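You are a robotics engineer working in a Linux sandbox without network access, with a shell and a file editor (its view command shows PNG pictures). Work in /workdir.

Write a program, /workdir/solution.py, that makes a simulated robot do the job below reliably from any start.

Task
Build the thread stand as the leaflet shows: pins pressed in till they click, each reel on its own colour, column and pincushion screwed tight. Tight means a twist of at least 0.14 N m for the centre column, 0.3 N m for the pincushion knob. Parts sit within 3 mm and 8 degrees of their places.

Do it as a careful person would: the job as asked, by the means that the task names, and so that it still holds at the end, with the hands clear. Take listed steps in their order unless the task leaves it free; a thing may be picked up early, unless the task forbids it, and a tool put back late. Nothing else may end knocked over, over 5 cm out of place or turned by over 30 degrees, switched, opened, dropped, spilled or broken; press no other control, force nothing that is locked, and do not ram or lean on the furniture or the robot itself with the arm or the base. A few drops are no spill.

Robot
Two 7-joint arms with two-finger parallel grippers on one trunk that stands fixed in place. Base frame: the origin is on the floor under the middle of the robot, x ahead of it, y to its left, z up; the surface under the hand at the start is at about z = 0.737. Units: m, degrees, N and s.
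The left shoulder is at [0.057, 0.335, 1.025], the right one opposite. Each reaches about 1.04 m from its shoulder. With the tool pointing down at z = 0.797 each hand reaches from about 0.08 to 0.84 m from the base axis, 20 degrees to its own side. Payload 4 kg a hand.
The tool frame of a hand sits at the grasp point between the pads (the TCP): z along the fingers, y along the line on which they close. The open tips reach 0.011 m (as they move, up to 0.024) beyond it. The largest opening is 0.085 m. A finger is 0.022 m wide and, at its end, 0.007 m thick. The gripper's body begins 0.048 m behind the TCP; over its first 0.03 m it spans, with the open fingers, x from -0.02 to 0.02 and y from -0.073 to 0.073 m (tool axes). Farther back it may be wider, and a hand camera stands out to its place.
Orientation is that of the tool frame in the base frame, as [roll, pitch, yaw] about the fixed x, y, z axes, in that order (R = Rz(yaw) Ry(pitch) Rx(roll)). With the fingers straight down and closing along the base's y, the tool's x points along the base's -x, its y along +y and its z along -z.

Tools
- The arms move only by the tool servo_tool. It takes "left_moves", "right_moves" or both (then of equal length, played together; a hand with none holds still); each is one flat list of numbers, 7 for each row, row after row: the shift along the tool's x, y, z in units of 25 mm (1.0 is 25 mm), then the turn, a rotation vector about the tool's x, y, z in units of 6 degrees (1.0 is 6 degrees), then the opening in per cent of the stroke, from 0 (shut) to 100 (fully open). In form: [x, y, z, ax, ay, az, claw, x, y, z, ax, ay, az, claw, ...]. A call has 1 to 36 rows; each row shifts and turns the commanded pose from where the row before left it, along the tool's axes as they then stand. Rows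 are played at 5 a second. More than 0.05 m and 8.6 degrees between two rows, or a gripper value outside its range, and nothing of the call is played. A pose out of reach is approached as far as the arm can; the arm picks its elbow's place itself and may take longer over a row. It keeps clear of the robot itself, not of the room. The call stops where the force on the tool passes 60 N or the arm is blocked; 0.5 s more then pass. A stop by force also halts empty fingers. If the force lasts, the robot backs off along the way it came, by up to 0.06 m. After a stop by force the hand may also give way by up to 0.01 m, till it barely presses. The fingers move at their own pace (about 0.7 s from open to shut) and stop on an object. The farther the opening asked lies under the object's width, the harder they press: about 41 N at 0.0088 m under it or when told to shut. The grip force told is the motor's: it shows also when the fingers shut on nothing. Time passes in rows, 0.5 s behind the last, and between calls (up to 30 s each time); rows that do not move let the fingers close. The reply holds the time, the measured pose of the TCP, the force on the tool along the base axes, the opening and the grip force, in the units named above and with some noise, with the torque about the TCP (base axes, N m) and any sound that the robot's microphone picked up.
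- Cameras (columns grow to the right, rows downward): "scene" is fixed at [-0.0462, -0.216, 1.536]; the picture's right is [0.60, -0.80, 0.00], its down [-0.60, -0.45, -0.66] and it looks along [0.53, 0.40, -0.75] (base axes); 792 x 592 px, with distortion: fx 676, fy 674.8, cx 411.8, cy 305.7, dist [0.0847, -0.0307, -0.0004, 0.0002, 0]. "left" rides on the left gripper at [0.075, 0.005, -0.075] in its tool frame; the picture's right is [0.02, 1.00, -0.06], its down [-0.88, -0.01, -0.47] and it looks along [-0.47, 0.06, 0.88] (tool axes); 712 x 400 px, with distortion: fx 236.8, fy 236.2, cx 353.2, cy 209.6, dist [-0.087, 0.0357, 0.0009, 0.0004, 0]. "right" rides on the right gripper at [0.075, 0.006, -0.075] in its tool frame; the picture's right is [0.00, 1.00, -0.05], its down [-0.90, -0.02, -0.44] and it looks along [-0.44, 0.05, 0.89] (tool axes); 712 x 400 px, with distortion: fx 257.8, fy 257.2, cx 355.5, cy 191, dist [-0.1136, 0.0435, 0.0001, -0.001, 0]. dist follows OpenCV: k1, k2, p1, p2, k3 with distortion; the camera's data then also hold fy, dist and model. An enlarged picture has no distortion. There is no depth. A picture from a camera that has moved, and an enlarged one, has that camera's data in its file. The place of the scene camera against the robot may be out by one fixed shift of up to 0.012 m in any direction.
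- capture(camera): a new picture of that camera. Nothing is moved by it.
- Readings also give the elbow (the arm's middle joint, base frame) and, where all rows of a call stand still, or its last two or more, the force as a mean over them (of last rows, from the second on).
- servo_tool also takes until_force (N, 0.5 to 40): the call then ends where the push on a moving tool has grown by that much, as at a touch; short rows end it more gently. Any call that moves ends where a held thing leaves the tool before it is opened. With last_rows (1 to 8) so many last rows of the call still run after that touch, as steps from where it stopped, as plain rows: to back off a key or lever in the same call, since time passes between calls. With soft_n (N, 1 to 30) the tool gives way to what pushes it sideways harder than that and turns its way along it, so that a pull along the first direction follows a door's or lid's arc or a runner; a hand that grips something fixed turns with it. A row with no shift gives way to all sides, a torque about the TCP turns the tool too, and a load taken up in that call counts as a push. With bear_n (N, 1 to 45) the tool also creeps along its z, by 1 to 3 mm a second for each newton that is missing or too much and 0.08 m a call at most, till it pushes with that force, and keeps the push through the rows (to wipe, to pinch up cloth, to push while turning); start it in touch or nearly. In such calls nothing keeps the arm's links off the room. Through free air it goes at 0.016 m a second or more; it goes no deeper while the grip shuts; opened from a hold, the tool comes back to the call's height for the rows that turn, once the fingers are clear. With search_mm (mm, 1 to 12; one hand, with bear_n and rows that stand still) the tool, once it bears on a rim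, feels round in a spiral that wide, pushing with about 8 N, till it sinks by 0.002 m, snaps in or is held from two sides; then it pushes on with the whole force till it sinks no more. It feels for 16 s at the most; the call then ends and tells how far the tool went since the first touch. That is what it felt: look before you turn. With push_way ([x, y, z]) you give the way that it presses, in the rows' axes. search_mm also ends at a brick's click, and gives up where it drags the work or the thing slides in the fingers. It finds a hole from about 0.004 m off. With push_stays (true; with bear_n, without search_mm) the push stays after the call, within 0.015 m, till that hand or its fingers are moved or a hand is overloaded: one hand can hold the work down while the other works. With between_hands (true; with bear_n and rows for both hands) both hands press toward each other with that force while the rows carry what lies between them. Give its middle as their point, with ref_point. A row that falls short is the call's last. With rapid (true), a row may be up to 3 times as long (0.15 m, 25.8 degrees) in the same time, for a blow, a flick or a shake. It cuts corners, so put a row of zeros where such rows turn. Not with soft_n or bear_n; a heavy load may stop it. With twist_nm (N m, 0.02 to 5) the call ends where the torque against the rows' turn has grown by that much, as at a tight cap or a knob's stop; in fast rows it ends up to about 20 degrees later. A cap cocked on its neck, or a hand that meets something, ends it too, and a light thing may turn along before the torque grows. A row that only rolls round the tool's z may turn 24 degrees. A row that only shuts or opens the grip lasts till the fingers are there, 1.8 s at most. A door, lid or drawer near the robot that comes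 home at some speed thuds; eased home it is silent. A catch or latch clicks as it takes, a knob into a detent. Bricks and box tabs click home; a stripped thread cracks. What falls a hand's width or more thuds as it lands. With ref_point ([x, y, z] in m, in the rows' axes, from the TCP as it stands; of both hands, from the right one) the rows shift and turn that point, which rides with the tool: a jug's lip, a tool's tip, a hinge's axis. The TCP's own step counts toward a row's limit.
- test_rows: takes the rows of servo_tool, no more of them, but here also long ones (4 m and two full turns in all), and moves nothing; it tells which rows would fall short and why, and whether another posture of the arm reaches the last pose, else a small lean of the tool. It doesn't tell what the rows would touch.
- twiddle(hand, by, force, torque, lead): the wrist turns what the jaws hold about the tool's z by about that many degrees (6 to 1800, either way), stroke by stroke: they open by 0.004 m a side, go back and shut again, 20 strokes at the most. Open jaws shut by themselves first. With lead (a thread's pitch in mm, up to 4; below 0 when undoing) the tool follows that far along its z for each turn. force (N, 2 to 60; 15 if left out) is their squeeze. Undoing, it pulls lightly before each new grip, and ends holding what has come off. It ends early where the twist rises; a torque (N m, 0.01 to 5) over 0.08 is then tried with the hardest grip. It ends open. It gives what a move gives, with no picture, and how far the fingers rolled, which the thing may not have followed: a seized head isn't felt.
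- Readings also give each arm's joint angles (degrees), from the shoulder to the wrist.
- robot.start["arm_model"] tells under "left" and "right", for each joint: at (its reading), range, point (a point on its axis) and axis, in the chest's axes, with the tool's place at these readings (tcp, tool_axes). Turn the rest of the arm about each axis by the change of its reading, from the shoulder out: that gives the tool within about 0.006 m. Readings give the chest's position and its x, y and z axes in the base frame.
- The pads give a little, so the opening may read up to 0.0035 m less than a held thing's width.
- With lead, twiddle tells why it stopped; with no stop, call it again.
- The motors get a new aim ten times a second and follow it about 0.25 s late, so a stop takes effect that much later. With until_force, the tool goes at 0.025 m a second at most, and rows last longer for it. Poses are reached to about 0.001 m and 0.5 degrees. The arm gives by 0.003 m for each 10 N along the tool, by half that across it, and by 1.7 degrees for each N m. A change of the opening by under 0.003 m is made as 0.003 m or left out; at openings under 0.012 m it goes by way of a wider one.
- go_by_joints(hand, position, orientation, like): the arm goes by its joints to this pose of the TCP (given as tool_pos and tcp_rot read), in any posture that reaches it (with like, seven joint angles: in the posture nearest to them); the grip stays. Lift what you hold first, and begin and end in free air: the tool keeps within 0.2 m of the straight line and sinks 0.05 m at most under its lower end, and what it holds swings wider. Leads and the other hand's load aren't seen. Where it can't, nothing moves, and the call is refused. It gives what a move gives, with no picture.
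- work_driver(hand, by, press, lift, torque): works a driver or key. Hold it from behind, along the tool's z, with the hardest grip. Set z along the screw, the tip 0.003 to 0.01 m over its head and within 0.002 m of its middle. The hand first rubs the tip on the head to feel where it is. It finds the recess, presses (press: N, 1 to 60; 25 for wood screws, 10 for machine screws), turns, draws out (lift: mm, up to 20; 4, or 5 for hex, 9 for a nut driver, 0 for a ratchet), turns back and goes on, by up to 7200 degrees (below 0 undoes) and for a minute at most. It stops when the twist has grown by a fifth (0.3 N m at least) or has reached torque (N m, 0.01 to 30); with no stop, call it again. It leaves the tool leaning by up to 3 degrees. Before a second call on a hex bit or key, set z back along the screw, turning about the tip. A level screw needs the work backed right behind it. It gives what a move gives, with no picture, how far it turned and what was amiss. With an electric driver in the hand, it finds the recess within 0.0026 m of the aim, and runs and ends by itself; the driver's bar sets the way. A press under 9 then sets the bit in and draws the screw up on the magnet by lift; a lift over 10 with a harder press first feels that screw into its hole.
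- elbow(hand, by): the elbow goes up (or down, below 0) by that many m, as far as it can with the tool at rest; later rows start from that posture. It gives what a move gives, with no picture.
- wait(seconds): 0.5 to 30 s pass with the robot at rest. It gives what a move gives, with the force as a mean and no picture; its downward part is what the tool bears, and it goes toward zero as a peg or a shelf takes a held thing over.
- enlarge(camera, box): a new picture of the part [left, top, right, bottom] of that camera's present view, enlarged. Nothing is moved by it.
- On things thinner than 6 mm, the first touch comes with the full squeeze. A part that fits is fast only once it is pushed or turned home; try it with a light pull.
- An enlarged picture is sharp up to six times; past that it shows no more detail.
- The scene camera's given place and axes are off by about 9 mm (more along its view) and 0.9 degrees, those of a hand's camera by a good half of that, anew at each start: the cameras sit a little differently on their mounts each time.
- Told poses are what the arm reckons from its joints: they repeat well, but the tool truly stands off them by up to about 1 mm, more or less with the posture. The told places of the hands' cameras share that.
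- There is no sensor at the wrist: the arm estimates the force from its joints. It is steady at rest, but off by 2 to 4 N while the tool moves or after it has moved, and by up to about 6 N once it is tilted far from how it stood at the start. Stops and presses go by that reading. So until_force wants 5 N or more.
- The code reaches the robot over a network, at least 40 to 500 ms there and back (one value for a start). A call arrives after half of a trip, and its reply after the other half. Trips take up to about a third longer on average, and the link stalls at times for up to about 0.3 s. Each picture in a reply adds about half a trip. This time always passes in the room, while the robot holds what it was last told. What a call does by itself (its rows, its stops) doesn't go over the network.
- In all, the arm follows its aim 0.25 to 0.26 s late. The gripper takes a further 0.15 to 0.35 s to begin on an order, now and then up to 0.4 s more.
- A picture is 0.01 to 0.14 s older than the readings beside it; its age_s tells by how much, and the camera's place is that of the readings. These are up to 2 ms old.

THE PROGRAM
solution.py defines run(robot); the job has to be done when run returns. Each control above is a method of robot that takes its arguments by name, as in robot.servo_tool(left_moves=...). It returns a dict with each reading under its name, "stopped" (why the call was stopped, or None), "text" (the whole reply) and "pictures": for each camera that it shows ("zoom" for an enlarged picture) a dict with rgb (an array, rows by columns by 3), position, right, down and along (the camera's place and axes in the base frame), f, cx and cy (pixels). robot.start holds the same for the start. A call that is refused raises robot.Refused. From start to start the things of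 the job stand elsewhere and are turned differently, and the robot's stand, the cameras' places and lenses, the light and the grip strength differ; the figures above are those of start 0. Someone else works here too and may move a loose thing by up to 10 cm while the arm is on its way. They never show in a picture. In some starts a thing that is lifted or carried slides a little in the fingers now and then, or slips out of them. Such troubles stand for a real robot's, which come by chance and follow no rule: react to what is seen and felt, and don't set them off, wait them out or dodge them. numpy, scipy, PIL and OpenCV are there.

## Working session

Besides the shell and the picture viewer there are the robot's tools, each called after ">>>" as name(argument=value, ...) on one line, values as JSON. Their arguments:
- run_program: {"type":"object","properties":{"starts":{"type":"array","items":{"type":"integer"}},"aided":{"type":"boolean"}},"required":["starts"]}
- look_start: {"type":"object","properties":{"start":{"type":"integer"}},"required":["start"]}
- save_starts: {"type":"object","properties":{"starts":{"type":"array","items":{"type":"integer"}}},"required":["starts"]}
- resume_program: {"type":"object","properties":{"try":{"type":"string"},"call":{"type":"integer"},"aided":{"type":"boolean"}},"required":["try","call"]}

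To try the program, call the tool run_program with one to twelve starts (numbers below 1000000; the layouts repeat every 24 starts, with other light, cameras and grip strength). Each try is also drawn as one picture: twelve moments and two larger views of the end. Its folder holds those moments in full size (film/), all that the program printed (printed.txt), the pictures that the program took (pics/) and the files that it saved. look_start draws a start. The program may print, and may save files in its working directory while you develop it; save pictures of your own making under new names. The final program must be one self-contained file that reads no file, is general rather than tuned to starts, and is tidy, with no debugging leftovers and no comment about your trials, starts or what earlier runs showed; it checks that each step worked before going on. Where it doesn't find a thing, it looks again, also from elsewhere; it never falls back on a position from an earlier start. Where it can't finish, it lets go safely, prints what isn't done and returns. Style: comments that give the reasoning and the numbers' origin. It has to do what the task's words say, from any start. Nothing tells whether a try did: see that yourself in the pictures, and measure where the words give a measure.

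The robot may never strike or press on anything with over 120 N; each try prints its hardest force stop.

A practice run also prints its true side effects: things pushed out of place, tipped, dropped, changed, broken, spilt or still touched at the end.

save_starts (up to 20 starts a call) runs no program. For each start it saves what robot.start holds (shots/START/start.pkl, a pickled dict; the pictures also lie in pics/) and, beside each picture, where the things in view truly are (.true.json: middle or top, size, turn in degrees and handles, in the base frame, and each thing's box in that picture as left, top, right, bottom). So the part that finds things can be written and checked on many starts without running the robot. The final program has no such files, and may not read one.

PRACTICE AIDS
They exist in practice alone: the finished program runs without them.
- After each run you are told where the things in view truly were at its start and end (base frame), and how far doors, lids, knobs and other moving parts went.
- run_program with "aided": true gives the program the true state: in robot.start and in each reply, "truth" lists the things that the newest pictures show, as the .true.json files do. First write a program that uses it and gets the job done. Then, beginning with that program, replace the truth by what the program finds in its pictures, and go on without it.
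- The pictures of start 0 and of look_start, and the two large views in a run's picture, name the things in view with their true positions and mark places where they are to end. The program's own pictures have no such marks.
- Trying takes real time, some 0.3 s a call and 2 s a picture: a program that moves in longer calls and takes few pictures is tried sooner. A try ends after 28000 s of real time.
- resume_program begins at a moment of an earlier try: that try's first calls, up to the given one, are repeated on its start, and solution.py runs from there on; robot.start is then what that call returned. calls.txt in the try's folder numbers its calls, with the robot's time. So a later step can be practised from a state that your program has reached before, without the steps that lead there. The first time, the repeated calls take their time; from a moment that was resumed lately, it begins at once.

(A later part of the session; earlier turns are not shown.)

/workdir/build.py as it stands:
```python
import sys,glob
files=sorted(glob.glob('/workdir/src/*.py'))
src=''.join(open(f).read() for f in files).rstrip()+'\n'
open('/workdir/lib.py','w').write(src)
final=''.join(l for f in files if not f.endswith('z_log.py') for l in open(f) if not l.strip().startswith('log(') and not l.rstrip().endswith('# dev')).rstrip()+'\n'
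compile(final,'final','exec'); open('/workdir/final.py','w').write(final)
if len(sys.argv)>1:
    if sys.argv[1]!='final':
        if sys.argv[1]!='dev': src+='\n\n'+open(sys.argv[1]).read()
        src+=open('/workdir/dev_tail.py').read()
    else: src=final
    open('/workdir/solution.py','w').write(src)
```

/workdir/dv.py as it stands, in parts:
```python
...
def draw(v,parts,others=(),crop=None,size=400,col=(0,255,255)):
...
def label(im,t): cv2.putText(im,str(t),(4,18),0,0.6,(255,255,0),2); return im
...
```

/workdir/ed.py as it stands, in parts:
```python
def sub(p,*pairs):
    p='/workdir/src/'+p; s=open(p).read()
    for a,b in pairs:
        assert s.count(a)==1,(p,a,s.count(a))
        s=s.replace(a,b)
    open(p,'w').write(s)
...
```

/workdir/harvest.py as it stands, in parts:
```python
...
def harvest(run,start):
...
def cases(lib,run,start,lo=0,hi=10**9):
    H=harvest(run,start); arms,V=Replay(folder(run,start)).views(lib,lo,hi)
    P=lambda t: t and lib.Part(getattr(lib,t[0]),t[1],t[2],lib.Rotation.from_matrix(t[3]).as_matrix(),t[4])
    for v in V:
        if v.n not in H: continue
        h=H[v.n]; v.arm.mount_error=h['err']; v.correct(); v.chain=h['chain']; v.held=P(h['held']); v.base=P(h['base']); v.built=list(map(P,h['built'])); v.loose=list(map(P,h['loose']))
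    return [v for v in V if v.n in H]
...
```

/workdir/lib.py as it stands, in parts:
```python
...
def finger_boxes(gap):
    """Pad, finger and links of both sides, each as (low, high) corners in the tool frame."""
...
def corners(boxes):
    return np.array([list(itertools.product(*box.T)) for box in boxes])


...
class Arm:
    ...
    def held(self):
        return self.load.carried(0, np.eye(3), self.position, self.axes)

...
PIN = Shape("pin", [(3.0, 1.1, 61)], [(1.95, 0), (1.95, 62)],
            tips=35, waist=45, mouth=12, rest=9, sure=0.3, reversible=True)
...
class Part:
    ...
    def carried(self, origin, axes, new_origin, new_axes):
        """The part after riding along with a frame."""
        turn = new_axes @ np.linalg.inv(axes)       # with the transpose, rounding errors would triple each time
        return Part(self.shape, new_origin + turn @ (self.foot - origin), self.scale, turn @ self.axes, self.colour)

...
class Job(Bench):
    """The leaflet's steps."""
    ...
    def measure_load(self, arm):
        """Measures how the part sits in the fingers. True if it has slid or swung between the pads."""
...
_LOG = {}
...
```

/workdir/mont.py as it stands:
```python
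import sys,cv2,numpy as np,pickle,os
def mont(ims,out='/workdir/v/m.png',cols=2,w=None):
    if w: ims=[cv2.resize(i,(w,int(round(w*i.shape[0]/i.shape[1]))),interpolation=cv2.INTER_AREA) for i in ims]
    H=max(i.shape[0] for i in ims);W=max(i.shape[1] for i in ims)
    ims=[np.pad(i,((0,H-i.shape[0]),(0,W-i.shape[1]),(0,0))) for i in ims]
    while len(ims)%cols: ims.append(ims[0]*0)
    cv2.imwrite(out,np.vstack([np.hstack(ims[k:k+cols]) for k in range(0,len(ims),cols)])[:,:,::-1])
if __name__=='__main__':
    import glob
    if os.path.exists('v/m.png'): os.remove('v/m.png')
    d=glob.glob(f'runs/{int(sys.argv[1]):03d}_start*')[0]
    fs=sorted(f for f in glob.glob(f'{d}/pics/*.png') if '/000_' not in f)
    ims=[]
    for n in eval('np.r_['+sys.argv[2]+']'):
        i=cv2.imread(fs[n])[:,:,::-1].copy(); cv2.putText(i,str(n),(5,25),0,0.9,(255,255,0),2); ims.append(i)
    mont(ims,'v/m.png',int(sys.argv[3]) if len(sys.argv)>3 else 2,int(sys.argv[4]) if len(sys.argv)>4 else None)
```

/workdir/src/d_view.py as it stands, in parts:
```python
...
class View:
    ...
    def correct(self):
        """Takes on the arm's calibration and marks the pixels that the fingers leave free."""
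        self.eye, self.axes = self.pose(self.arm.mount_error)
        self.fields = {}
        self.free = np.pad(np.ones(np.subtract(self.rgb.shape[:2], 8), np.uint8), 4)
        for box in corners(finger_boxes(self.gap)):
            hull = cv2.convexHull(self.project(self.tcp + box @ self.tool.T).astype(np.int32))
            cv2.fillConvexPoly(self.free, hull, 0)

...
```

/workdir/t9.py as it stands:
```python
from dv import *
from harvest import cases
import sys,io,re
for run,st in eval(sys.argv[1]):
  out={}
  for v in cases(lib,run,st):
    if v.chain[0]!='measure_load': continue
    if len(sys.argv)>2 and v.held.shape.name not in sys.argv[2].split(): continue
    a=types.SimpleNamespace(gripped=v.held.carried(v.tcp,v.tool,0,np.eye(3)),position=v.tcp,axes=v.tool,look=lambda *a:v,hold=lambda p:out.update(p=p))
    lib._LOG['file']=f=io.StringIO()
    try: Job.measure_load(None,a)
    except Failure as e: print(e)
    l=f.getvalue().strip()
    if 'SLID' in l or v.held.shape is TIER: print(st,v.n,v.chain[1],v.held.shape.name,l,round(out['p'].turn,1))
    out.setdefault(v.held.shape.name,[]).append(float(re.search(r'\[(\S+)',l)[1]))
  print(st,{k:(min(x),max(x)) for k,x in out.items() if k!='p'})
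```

```bash
cd /workdir && export OMP_NUM_THREADS=1; ls runs/026_start5/ | head -20; grep -c "load SLID" runs/034_*/log.txt runs/030_*/log.txt; grep -h -A3 "load SLID" runs/034_*/log.txt | cut -c1-170 | head -120
```

```text
calls.txt
film
film.png
harvest.pkl
log.txt
pics
printed.txt
rec.pkl
solution.py
state62.bin
runs/034_start1011/log.txt:0
runs/034_start1013/log.txt:1
runs/034_start1016/log.txt:2
runs/034_start1019/log.txt:0
runs/034_start1021/log.txt:2
runs/034_start1023/log.txt:14
runs/034_start1028/log.txt:4
runs/034_start1030/log.txt:15
runs/030_start10/log.txt:2
runs/030_start16/log.txt:2
runs/030_start17/log.txt:1
runs/030_start18/log.txt:10
runs/030_start19/log.txt:4
runs/030_start20/log.txt:8
runs/030_start21/log.txt:1
runs/030_start23/log.txt:2
runs/030_start4/log.txt:0
runs/030_start6/log.txt:0
192   load SLID (-0.1 0.2 0.0) [0.351 0.532] (14.5 -0.2 -7.4) 23.3
196   load (0.3 -0.3 -0.0) [0.704 0.707] (0.9 -0.3 -0.8) -0.0468
197   sight (0.0 -0.8 0.0) 0.0119 0.792
201   down (0.6 -0.0 9.6) stopped in row 7 (le 
--
329   load SLID (-0.9 -0.0 -0.0) [0.576 0.824] (-0.1 0.1 19.2) 0.277
333   load SLID (-1.0 -0.3 0.0) [0.543 0.893] (12.1 0.1 -1.2) 17.8
334   sight (-0.2 -0.0 0.0) 0.045 0.853
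336   touch (-13.9 -8.1 -15.7) 16.3
341   down (0.5 -0.5 10.9) stopped in row 7 (le 
--
264   load SLID (0.1 0.4 -0.0) [0.433 0.567] (-13.6 0.5 21.5) -18
265   sight (0.7 0.1 0.0) -0.0349 0.88
267   touch (3.8 -2.2 19.7) 14.4
272   down (0.1 0.3 7.0) stopped in row 9 (le 
--
503   load SLID (-1.7 0.4 0.0) [0.542 0.75] (-3.1 0.2 -0.6) -5.61
584 base base (524.8 181.6 750.2) s0.969 tilt0.0 146 0.646 [5.41 23.4 45.6 118 223 272]
584   seated (0.2 -0.2 10.5) 0.1 0.0615
584   seated (0.2 -0.2 10.5) 0.1 0.0615
--
156   load SLID (0.2 -0.0 -0.0) [0.477 0.638] (2.7 -0.1 -3.6) 9.01
160   load SLID (0.2 0.3 0.0) [0.612 0.8] (2.2 0.3 -3.0) 6.04
161   sight (-0.0 -0.3 0.0) -0.0831 0.874
163   touch (1.9 -1.3 -3.1) 5.81
168   down (-0.4 -0.0 4.5) stopped in row 9 (le 
--
199   load SLID (0.0 0.0 0.0) [0.547 0.808] (1.5 0.0 -2.1) 6.04
203   load SLID (0.0 0.0 -0.0) [0.611 0.842] (2.6 -0.0 -3.5) 8.98
204   sight (-0.0 0.0 0.0) 0.0431 0.876
206   touch (2.3 2.0 -3.7) 8.9
211   down (-0.1 -0.1 4.9) stopped in row 9 (le 
--
235   load SLID (0.1 -0.4 -0.0) [0.569 0.831] (1.2 -0.5 -1.6) 3.11
239   load SLID (0.0 -0.0 0.0) [0.634 0.872] (2.6 -0.1 -3.5) 8.99
240   sight (-0.1 -0.2 0.0) 0.012 0.888
242   touch (-0.5 2.6 -3.2) 8.29
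247   down (-0.1 -0.4 5.2) stopped in row 10 (l 
--
272   load SLID (0.5 -0.1 -0.0) [0.603 0.84] (2.7 -0.1 -3.1) 8.99
276   load SLID (0.6 -0.3 -0.0) [0.67 0.845] (2.2 -0.3 -2.3) 6.03
277   sight (0.2 -0.0 0.0) 0.0102 0.869
279   touch (-1.8 0.7 -2.7) 5.41
284   down (0.3 -0.4 5.0) stopped in row 9 (le 
--
308   load SLID (0.3 -0.4 0.0) [0.706 0.9] (2.5 -0.5 -3.3) 6.03
312   load SLID (-0.3 -0.1 -0.0) [0.644 0.834] (1.3 -0.1 -2.2) 6.06
313   sight (0.0 0.2 0.0) -0.0166 0.844
315   touch (-1.3 -1.1 -2.3) 6.35
320   down (-0.1 -0.3 10.1) stopped in row 7 (le 
--
345   load SLID (0.2 -0.3 0.0) [0.611 0.816] (2.8 -0.3 -3.5) 8.95
348   load SLID (0.2 0.3 0.0) [0.6 0.745] (4.7 0.2 -2.4) 11.9
349   sight (-0.4 0.2 0.0) -0.0291 0.835
351   touch (0.2 -1.1 -1.3) 6.91
356   down (0.8 -0.0 11.6) stopped in row 6 (le 
--
784   load SLID (-0.3 0.2 0.0) [0.583 0.814] (-0.3 0.2 3.0) 9.6
803 inspect bobbin (359.1 -69.7 739.6) s0.959 tilt0.0 0.72 (3.3 -2.2 0.2) [0.77 0.649 0.738]
803 pick left -13 10 0 0
808   gap -0.00105 (0.2 -0.3 0.2) 
--
847   load SLID (0.2 0.9 0.0) [0.582 0.795] (1.6 0.3 2.2) 12.6
866 inspect bobbin (376.0 48.7 739.4) s0.959 tilt0.0 0.655 (3.6 -2.9 -0.1) [0.733 0.614 0.625]
866 pick left -13.1 80 0 0
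871   gap 0.000442 (0.6 -0.1 0.6) 
--
161   load SLID (-0.1 -0.1 0.0) [0.547 0.714] (11.7 -0.2 -4.2) 17.7
165   load (0.2 -0.1 -0.0) [0.767 0.768] (0.0 -0.1 0.3) 0.242
166   sight (1.4 0.9 0.0) 0.0842 0.853
170   down (-0.3 -0.2 9.6) stopped in row 7 (le 
--
263   load SLID (-0.1 -0.3 -0.0) [0.576 0.768] (2.9 -0.2 -4.7) 9.01
267   load (-0.4 -0.2 -0.0) [0.557 0.643] (2.7 -0.1 -2.4) 8.94
268   sight (-0.5 -0.4 0.0) 0.0119 0.836
272   down (0.0 -0.3 11.7) stopped in row 6 (le 
--
307   load SLID (1.8 -0.7 0.0) [0.539 0.688] (5.3 -0.5 -0.5) 11.8
308 TROUBLE the pin slipped out of the fingers
308 RECOVER pin 4
387 base base (443.0 102.3 739.0) s0.990 tilt0.0 174 0.702 [4.33 26.9 49.1 111 215 282]
--
608   load SLID (-0.7 0.0 0.0) [0.648 0.802] (2.9 0.0 -5.6) 9
609   sight (0.8 -0.2 0.0) 0.101 0.821
611   touch (1.6 -4.0 -5.4) 9.56
616   down (-0.2 -0.3 8.8) stopped in row 7 (le 
--
159   load SLID (0.3 0.4 -0.0) [0.589 0.787] (2.8 0.4 -3.4) 8.98
163   load SLID (0.1 -0.3 0.0) [0.606 0.822] (2.5 -0.2 -3.5) 8.98
164   sight (0.5 0.2 0.0) -0.0345 0.876
166   touch (2.4 2.4 -4.4) 9.3
171   down (0.1 -0.6 9.2) stopped in row 8 (le 
--
196   load SLID (0.6 0.3 -0.0) [0.471 0.757] (2.8 0.4 -3.3) 8.94
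200   load SLID (0.2 -0.1 0.0) [0.565 0.703] (6.9 0.0 -4.6) 14.8
201   sight (-0.9 0.3 0.0) 0.0439 0.86
203   touch (-1.0 3.7 -4.2) 9.42
208   down (-0.0 0.0 12.2) stopped in row 5 (le 
--
213   load SLID (0.7 0.4 0.0) [0.543 0.826] (2.3 0.4 -2.9) 6.03
214   sight (-0.3 -0.3 0.0) -0.0977 0.866
216   touch (-0.7 2.6 -4.0) 6.17
221   down (-0.1 -0.3 9.4) stopped in row 7 (le 
--
246   load SLID (-0.4 -0.2 0.0) [0.567 0.849] (1.5 -0.3 -2.7) 6.03
250   load (-0.9 -0.2 -0.0) [0.475 0.602] (2.6 -0.2 -1.7) 8.97
251   sight (-1.0 -0.7 0.0) 0.0338 0.834
255   down (0.5 -0.4 11.1) stopped in row 7 (le 
--
280   load SLID (0.3 -0.2 -0.0) [0.669 0.896] (2.5 -0.3 -3.4) 6.04
283 TROUBLE the pin slipped out of the fingers
283 RECOVER pin 3
360 base base (558.3 137.7 753.0) s0.963 tilt0.0 -135 0.749 [10.3 27.8 48 112 222 290]
--
381   load SLID (-0.2 -0.2 -0.0) [0.56 0.705] (1.2 -0.2 -2.3) 3.05
385   load SLID (-0.3 -0.4 -0.0) [0.552 0.697] (2.7 -0.4 -3.0) 8.99
386   sight (-0.6 0.2 0.0) 0.0348 0.896
388   touch (-2.1 -2.1 -3.8) 8.65
393   down (-0.3 -0.2 11.5) stopped in row 5 (le 
--
```

```bash
cd /workdir && export OMP_NUM_THREADS=1; cat hv.py; cat dv.py; (timeout 570 python3 hv.py 34 1023 360 > /tmp/a.txt 2>&1 &  timeout 570 python3 hv.py 34 1030 290 > /tmp/b.txt 2>&1; wait); cat /tmp/a.txt /tmp/b.txt
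```

```text
"""python3 hv.py RUN START LASTCALL: harvest only up to a call"""
import sys,replay,harvest
n=int(sys.argv[3]); old=replay.records
def records(d): return old(d)[:n+1]
class R(replay.Replay):
    def __init__(s,d): super().__init__(d); s.R=s.R[:n+1]
harvest.Replay=R
harvest.harvest(sys.argv[1],sys.argv[2])
import lib,numpy as np,cv2,pickle,time,types
from lib import *
from replay import *
from mont import mont
def draw(v,parts,others=(),crop=None,size=400,col=(0,255,255)):
    if not isinstance(parts,(list,tuple)): parts=[parts]
    im=v.rgb.copy(); im[v.free==0]=im[v.free==0]*0.8+np.array([30,0,0]); k=1; o=np.zeros(2)
    if crop:
        c=v.project(parts[0].middle); h=crop/v.pixel_size(parts[0].middle); k=size/2/h; o=c-h
        im=cv2.warpAffine(im,np.array([[k,0,-o[0]*k],[0,k,-o[1]*k]]),(size,size),flags=cv2.INTER_CUBIC)
    for p in parts:
        for u in (v.project(p.outline(v.eye,others)[0])-o)*k:
            if abs(u).max()<5000: cv2.circle(im,tuple(np.round(u*16).astype(int)),14,col,-1,cv2.LINE_AA,4)
    return im
def label(im,t): cv2.putText(im,str(t),(4,18),0,0.6,(255,255,0),2); return im
def oldviews(path):
    X=pickle.load(open('/workdir/cal0.pkl','rb')); out=[]
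    for p in pickle.load(open(path,'rb')):
        if p['hand']=='scene': continue
        a=types.SimpleNamespace(position=p['pose'][0],axes=p['pose'][1],gap=0.085,mount_error=X[p['hand']][:6])
        v=View(a,p); v.tag=p['tag']; out.append(v)
    return out
def desc(p): return f'{p.shape.name} {np.round(p.foot*1e3,1)} s{p.scale:.3f} tilt {p.tilt:.1f} turn {p.turn:.0f}'
import os
if os.path.exists('/workdir/v/m.png'): os.remove('/workdir/v/m.png')
ended Diverged('call 361: servo_tool vs None')
ended Diverged('call 291: servo_tool vs None')
```

```bash
cd /workdir && export OMP_NUM_THREADS=1; cat mont.py; cat > t32.py <<'E'
from dv import *
from harvest import cases
import sys,io,re
ims=[]
for run,st,ns in eval(sys.argv[1]):
  out={}
  for v in cases(lib,run,st,min(ns),max(ns)+1):
    if v.chain[0]!='measure_load' or v.n not in ns: continue
    a=types.SimpleNamespace(gripped=v.held.carried(v.tcp,v.tool,0,np.eye(3)),position=v.tcp,axes=v.tool,look=lambda *a:v,hold=lambda p:out.update(p=p))
    lib._LOG['file']=f=io.StringIO()
    Job.measure_load(None,a); print(v.n,f.getvalue().strip())
    ims+=[label(draw(v,v.held,crop=0.035,size=500),v.n),draw(v,[v.held,out['p']][1:],crop=0.035,size=500)]
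mont(ims,4)
E
python3 t32.py "[(34,1023,[156,199]),(34,1030,[159,196])]"
```

```text
import sys,cv2,numpy as np,pickle,os
def mont(ims,out='/workdir/v/m.png',cols=2,w=None):
    if w: ims=[cv2.resize(i,(w,int(round(w*i.shape[0]/i.shape[1]))),interpolation=cv2.INTER_AREA) for i in ims]
    H=max(i.shape[0] for i in ims);W=max(i.shape[1] for i in ims)
    ims=[np.pad(i,((0,H-i.shape[0]),(0,W-i.shape[1]),(0,0))) for i in ims]
    while len(ims)%cols: ims.append(ims[0]*0)
    cv2.imwrite(out,np.vstack([np.hstack(ims[k:k+cols]) for k in range(0,len(ims),cols)])[:,:,::-1])
if __name__=='__main__':
    import glob
    if os.path.exists('v/m.png'): os.remove('v/m.png')
    d=glob.glob(f'runs/{int(sys.argv[1]):03d}_start*')[0]
    fs=sorted(f for f in glob.glob(f'{d}/pics/*.png') if '/000_' not in f)
    ims=[]
    for n in eval('np.r_['+sys.argv[2]+']'):
        i=cv2.imread(fs[n])[:,:,::-1].copy(); cv2.putText(i,str(n),(5,25),0,0.9,(255,255,0),2); ims.append(i)
    mont(ims,'v/m.png',int(sys.argv[3]) if len(sys.argv)>3 else 2,int(sys.argv[4]) if len(sys.argv)>4 else None)
156 load SLID (0.2 -0.0 -0.0) [0.477 0.638] (2.7 -0.1 -3.6) 9.01
199 load SLID (0.0 0.0 0.0) [0.547 0.808] (1.5 0.0 -2.1) 6.04
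159 load SLID (0.3 0.4 -0.0) [0.589 0.787] (2.8 0.4 -3.4) 8.98
196 load SLID (0.6 0.3 -0.0) [0.471 0.757] (2.8 0.4 -3.3) 8.94Traceback (most recent call last):
  File "/workdir/t32.py", line 13, in <module>
    mont(ims,4)
    ~~~~^^^^^^^
  File "/workdir/mont.py", line 7, in mont
    cv2.imwrite(out,np.vstack([np.hstack(ims[k:k+cols]) for k in range(0,len(ims),cols)])[:,:,::-1])
    ~~~~~~~~~~~^^^^^^^^^^^^^^^^^^^^^^^^^^^^^^^^^^^^^^^^^^^^^^^^^^^^^^^^^^^^^^^^^^^^^^^^^^^^^^^^^^^^^
cv2.error: OpenCV(4.12.0) :-1: error: (-5:Bad argument) in function 'imwrite'
> Overload resolution failed:
>  - Expected 'filename' to be a str or path-like object
>  - Expected 'filename' to be a str or path-like object
```

View /workdir/v/m.png

```text
The path /workdir/v/m.png does not exist. Please provide a valid path.
```

```bash
cd /workdir && export OMP_NUM_THREADS=1; sed -i 's/mont(ims,4)/mont(ims,cols=4)/' t32.py; python3 t32.py "[(34,1023,[156,199]),(34,1030,[159,196])]"
```

```text
156 load SLID (0.2 -0.0 -0.0) [0.477 0.638] (2.7 -0.1 -3.6) 9.01
199 load SLID (0.0 0.0 0.0) [0.547 0.808] (1.5 0.0 -2.1) 6.04
159 load SLID (0.3 0.4 -0.0) [0.589 0.787] (2.8 0.4 -3.4) 8.98
196 load SLID (0.6 0.3 -0.0) [0.471 0.757] (2.8 0.4 -3.3) 8.94
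```

View /workdir/v/m.png

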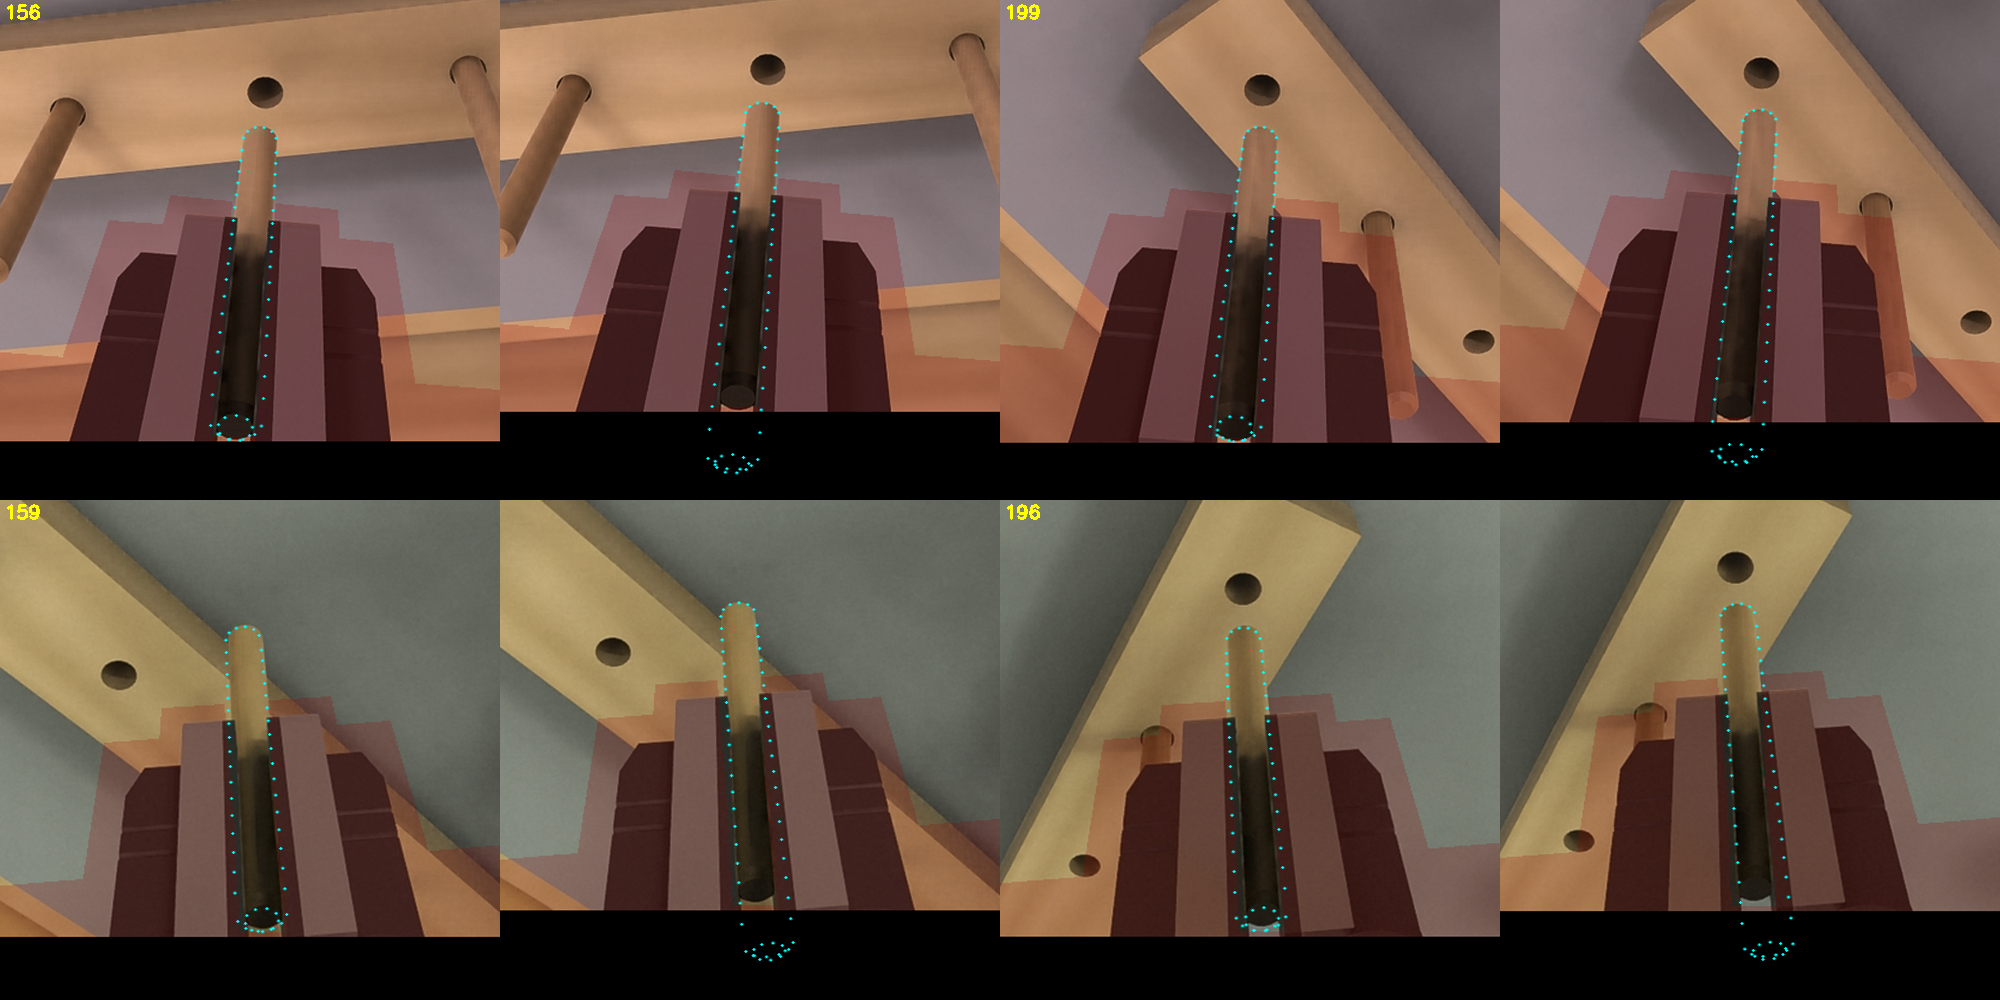

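```bash
cd /workdir && export OMP_NUM_THREADS=1; ls runs/*/harvest.pkl | tr '\n' ' '; cp -r src src_v035; python3 - <<'E'
from ed import *
sub('src/d_view.py',("""        for box in corners(finger_boxes(self.gap)):
""","""        slit = finger_boxes(0) if self.gap < 0.008 else []      # between close pads it is too dark to see
        for box in corners([*finger_boxes(self.gap), *slit]):
"""))
E
python3 build.py; timeout 500 python3 t9.py "[(34,1023),(34,1030),(34,1021)]" pin
```

```text
runs/016_start0/harvest.pkl runs/016_start1/harvest.pkl runs/016_start3/harvest.pkl runs/016_start9/harvest.pkl runs/018_start1/harvest.pkl runs/018_start13/harvest.pkl runs/018_start3/harvest.pkl runs/019_start13/harvest.pkl runs/019_start15/harvest.pkl runs/019_start22/harvest.pkl runs/019_start8/harvest.pkl runs/020_start11/harvest.pkl runs/020_start15/harvest.pkl runs/020_start22/harvest.pkl runs/020_start5/harvest.pkl runs/026_start11/harvest.pkl runs/026_start15/harvest.pkl runs/026_start22/harvest.pkl runs/026_start5/harvest.pkl runs/030_start20/harvest.pkl runs/034_start1021/harvest.pkl runs/034_start1023/harvest.pkl runs/034_start1030/harvest.pkl 1023 156 take pin load SLID (0.2 -0.0 -0.0) [0.477 0.638] (2.7 -0.1 -3.6) 9.01 0.1
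1023 199 take pin load SLID (0.0 0.0 0.0) [0.547 0.808] (1.5 0.0 -2.1) 6.04 4.1
1023 235 take pin load SLID (0.1 -0.4 -0.0) [0.569 0.831] (1.2 -0.5 -1.6) 3.11 -3.8
1023 272 take pin load SLID (0.5 -0.1 -0.0) [0.603 0.84] (2.7 -0.1 -3.1) 8.99 4.5
1023 308 take pin load SLID (0.3 -0.4 0.0) [0.706 0.9] (2.5 -0.5 -3.3) 6.03 -5.8
1023 345 take pin load SLID (0.2 -0.3 0.0) [0.611 0.816] (2.8 -0.3 -3.5) 8.95 -5.5
1023 {'pin': (0.477, 0.866)}
1030 159 take pin load SLID (0.3 0.4 -0.0) [0.589 0.787] (2.8 0.4 -3.4) 8.98 4.2
1030 196 take pin load SLID (0.6 0.3 -0.0) [0.471 0.757] (2.8 0.4 -3.3) 8.94 5.7
1030 213 offer pin load SLID (-1.6 0.3 0.0) [0.524 0.691] (-2.2 0.3 -3.0) 0.0583 -6.2
1030 246 take pin load SLID (-0.4 -0.2 0.0) [0.567 0.849] (1.5 -0.3 -2.7) 6.03 -5.7
1030 280 take pin load SLID (0.3 -0.2 -0.0) [0.669 0.896] (2.5 -0.3 -3.4) 6.04 -5.5
1030 {'pin': (0.471, 0.803)}
1021 {'pin': (0.433, 0.721)}Traceback (most recent call last):
  File "<stdin>", line 2, in <module>
  File "/workdir/ed.py", line 2, in sub
    p='/workdir/src/'+p; s=open(p).read()
                           ~~~~^^^
FileNotFoundError: [Errno 2] No such file or directory: '/workdir/src/src/d_view.py'
```

```bash
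cd /workdir && export OMP_NUM_THREADS=1; cat > t33.py <<'E'
from dv import *
from harvest import cases
import sys,io,re,glob
n=0
for d in sorted(glob.glob('runs/*/harvest.pkl'))[int(sys.argv[1])::2]:
  run,st=int(d[5:8]),int(d.split('start')[1].split('/')[0])
  out={}; gripped=None
  for v in cases(lib,run,st,0,900):
    if v.chain[0]!='measure_load' or v.held.shape is not PIN: continue
    if v.chain[1] in('take','grasp','pick') or gripped is None: gripped=v.held.carried(v.tcp,v.tool,0,np.eye(3))
    a=types.SimpleNamespace(gripped=gripped,position=v.tcp,axes=v.tool,look=lambda *a:v,hold=lambda p:out.update(p=p))
    lib._LOG['file']=f=io.StringIO()
    try: Job.measure_load(None,a)
    except Failure as e: print(e)
    print(run,st,v.n,v.chain[1],f.getvalue().strip(),flush=True)
E
(timeout 570 python3 t33.py 0 > /tmp/a0.txt 2>&1 &  timeout 570 python3 t33.py 1 > /tmp/b0.txt 2>&1; wait); cat /tmp/a0.txt /tmp/b0.txt | wc -l; grep -h -v " load (" /tmp/a0.txt /tmp/b0.txt
```

```text
203
16 3 104 pick load SLID (-0.2 -0.4 0.0) [0.246 0.466] (-5.3 -0.3 -2.0) -3.36
16 3 168 pick load SLID (0.1 -0.2 0.0) [0.23 0.488] (-5.3 -0.3 -2.5) -3.95
16 3 200 pick load SLID (-0.2 -0.2 0.0) [0.327 0.511] (-7.6 -0.1 0.3) -6.45
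16 3 204 offer load SLID (-0.5 -0.6 0.0) [0.564 0.716] (1.6 -0.6 -2.2) 6.19
16 3 264 offer load SLID (-0.1 0.4 0.0) [0.49 0.728] (2.9 0.3 -4.0) 8.93
20 5 257 offer load SLID (-0.1 0.1 -0.0) [0.405 0.654] (4.5 -0.1 -1.5) 6.64
20 5 321 set_aside load SLID (2.3 -0.3 0.0) [0.494 0.784] (5.9 -0.4 -4.4) 11.2
26 15 142 offer load SLID (-0.0 0.3 0.0) [0.39 0.697] (8.9 0.1 -3.7) 11
26 15 240 set_aside load SLID (-0.6 1.0 -0.0) [0.184 0.382] (-22.3 0.2 7.8) -5.06
26 15 390 take load SLID (-1.1 -0.1 0.0) [0.417 0.765] (-0.1 -0.2 12.4) -0.473
26 15 394 offer load SLID (-0.5 -0.3 0.0) [0.451 0.811] (-0.1 -0.3 12.2) -0.601
34 1021 264 offer load SLID (0.1 0.4 -0.0) [0.433 0.567] (-13.6 0.5 21.5) -18
34 1030 159 take load SLID (0.3 0.4 -0.0) [0.589 0.787] (2.8 0.4 -3.4) 8.98
34 1030 163 offer load SLID (0.1 -0.3 0.0) [0.606 0.822] (2.5 -0.2 -3.5) 8.98
34 1030 196 take load SLID (0.6 0.3 -0.0) [0.471 0.757] (2.8 0.4 -3.3) 8.94
34 1030 200 offer load SLID (0.2 -0.1 0.0) [0.565 0.703] (6.9 0.0 -4.6) 14.8
34 1030 213 offer load SLID (0.7 0.4 0.0) [0.543 0.826] (2.3 0.4 -2.9) 6.03
34 1030 246 take load SLID (-0.4 -0.2 0.0) [0.567 0.849] (1.5 -0.3 -2.7) 6.03
34 1030 280 take load SLID (0.3 -0.2 -0.0) [0.669 0.896] (2.5 -0.3 -3.4) 6.04
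16 1 112 pick load SLID (-0.2 -0.2 -0.0) [0.29 0.435] (-4.7 -0.2 -3.1) -6.41
16 1 208 pick load SLID (0.3 -0.2 -0.0) [0.217 0.473] (-4.7 -0.0 -2.5) -6.35
16 9 111 pick load SLID (0.1 -0.0 -0.0) [0.214 0.415] (-5.5 -0.3 -1.3) -6.42
19 22 128 offer load SLID (-0.6 0.2 0.0) [0.583 0.735] (-0.9 0.2 0.5) 0.756
19 22 248 take load SLID (-0.1 0.4 0.0) [0.684 0.82] (0.5 0.4 -0.5) 6.06
20 11 303 take load SLID (0.7 -0.5 0.0) [0.534 0.712] (14.1 -0.3 -6.4) 20.6
34 1023 156 take load SLID (0.2 -0.0 -0.0) [0.477 0.638] (2.7 -0.1 -3.6) 9.01
34 1023 160 offer load SLID (0.2 0.3 0.0) [0.612 0.8] (2.2 0.3 -3.0) 6.04
34 1023 199 take load SLID (0.0 0.0 0.0) [0.547 0.808] (1.5 0.0 -2.1) 6.04
34 1023 203 offer load SLID (0.0 0.0 -0.0) [0.611 0.842] (2.6 -0.0 -3.5) 8.98
34 1023 235 take load SLID (0.1 -0.4 -0.0) [0.569 0.831] (1.2 -0.5 -1.6) 3.11
34 1023 239 offer load SLID (0.0 -0.0 0.0) [0.634 0.872] (2.6 -0.1 -3.5) 8.99
34 1023 272 take load SLID (0.5 -0.1 -0.0) [0.603 0.84] (2.7 -0.1 -3.1) 8.99
34 1023 276 offer load SLID (0.6 -0.3 -0.0) [0.67 0.845] (2.2 -0.3 -2.3) 6.03
34 1023 308 take load SLID (0.3 -0.4 0.0) [0.706 0.9] (2.5 -0.5 -3.3) 6.03
34 1023 312 offer load SLID (-0.3 -0.1 -0.0) [0.644 0.834] (1.3 -0.1 -2.2) 6.06
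34 1023 345 take load SLID (0.2 -0.3 0.0) [0.611 0.816] (2.8 -0.3 -3.5) 8.95
34 1023 348 offer load SLID (0.2 0.3 0.0) [0.6 0.745] (4.7 0.2 -2.4) 11.9
```

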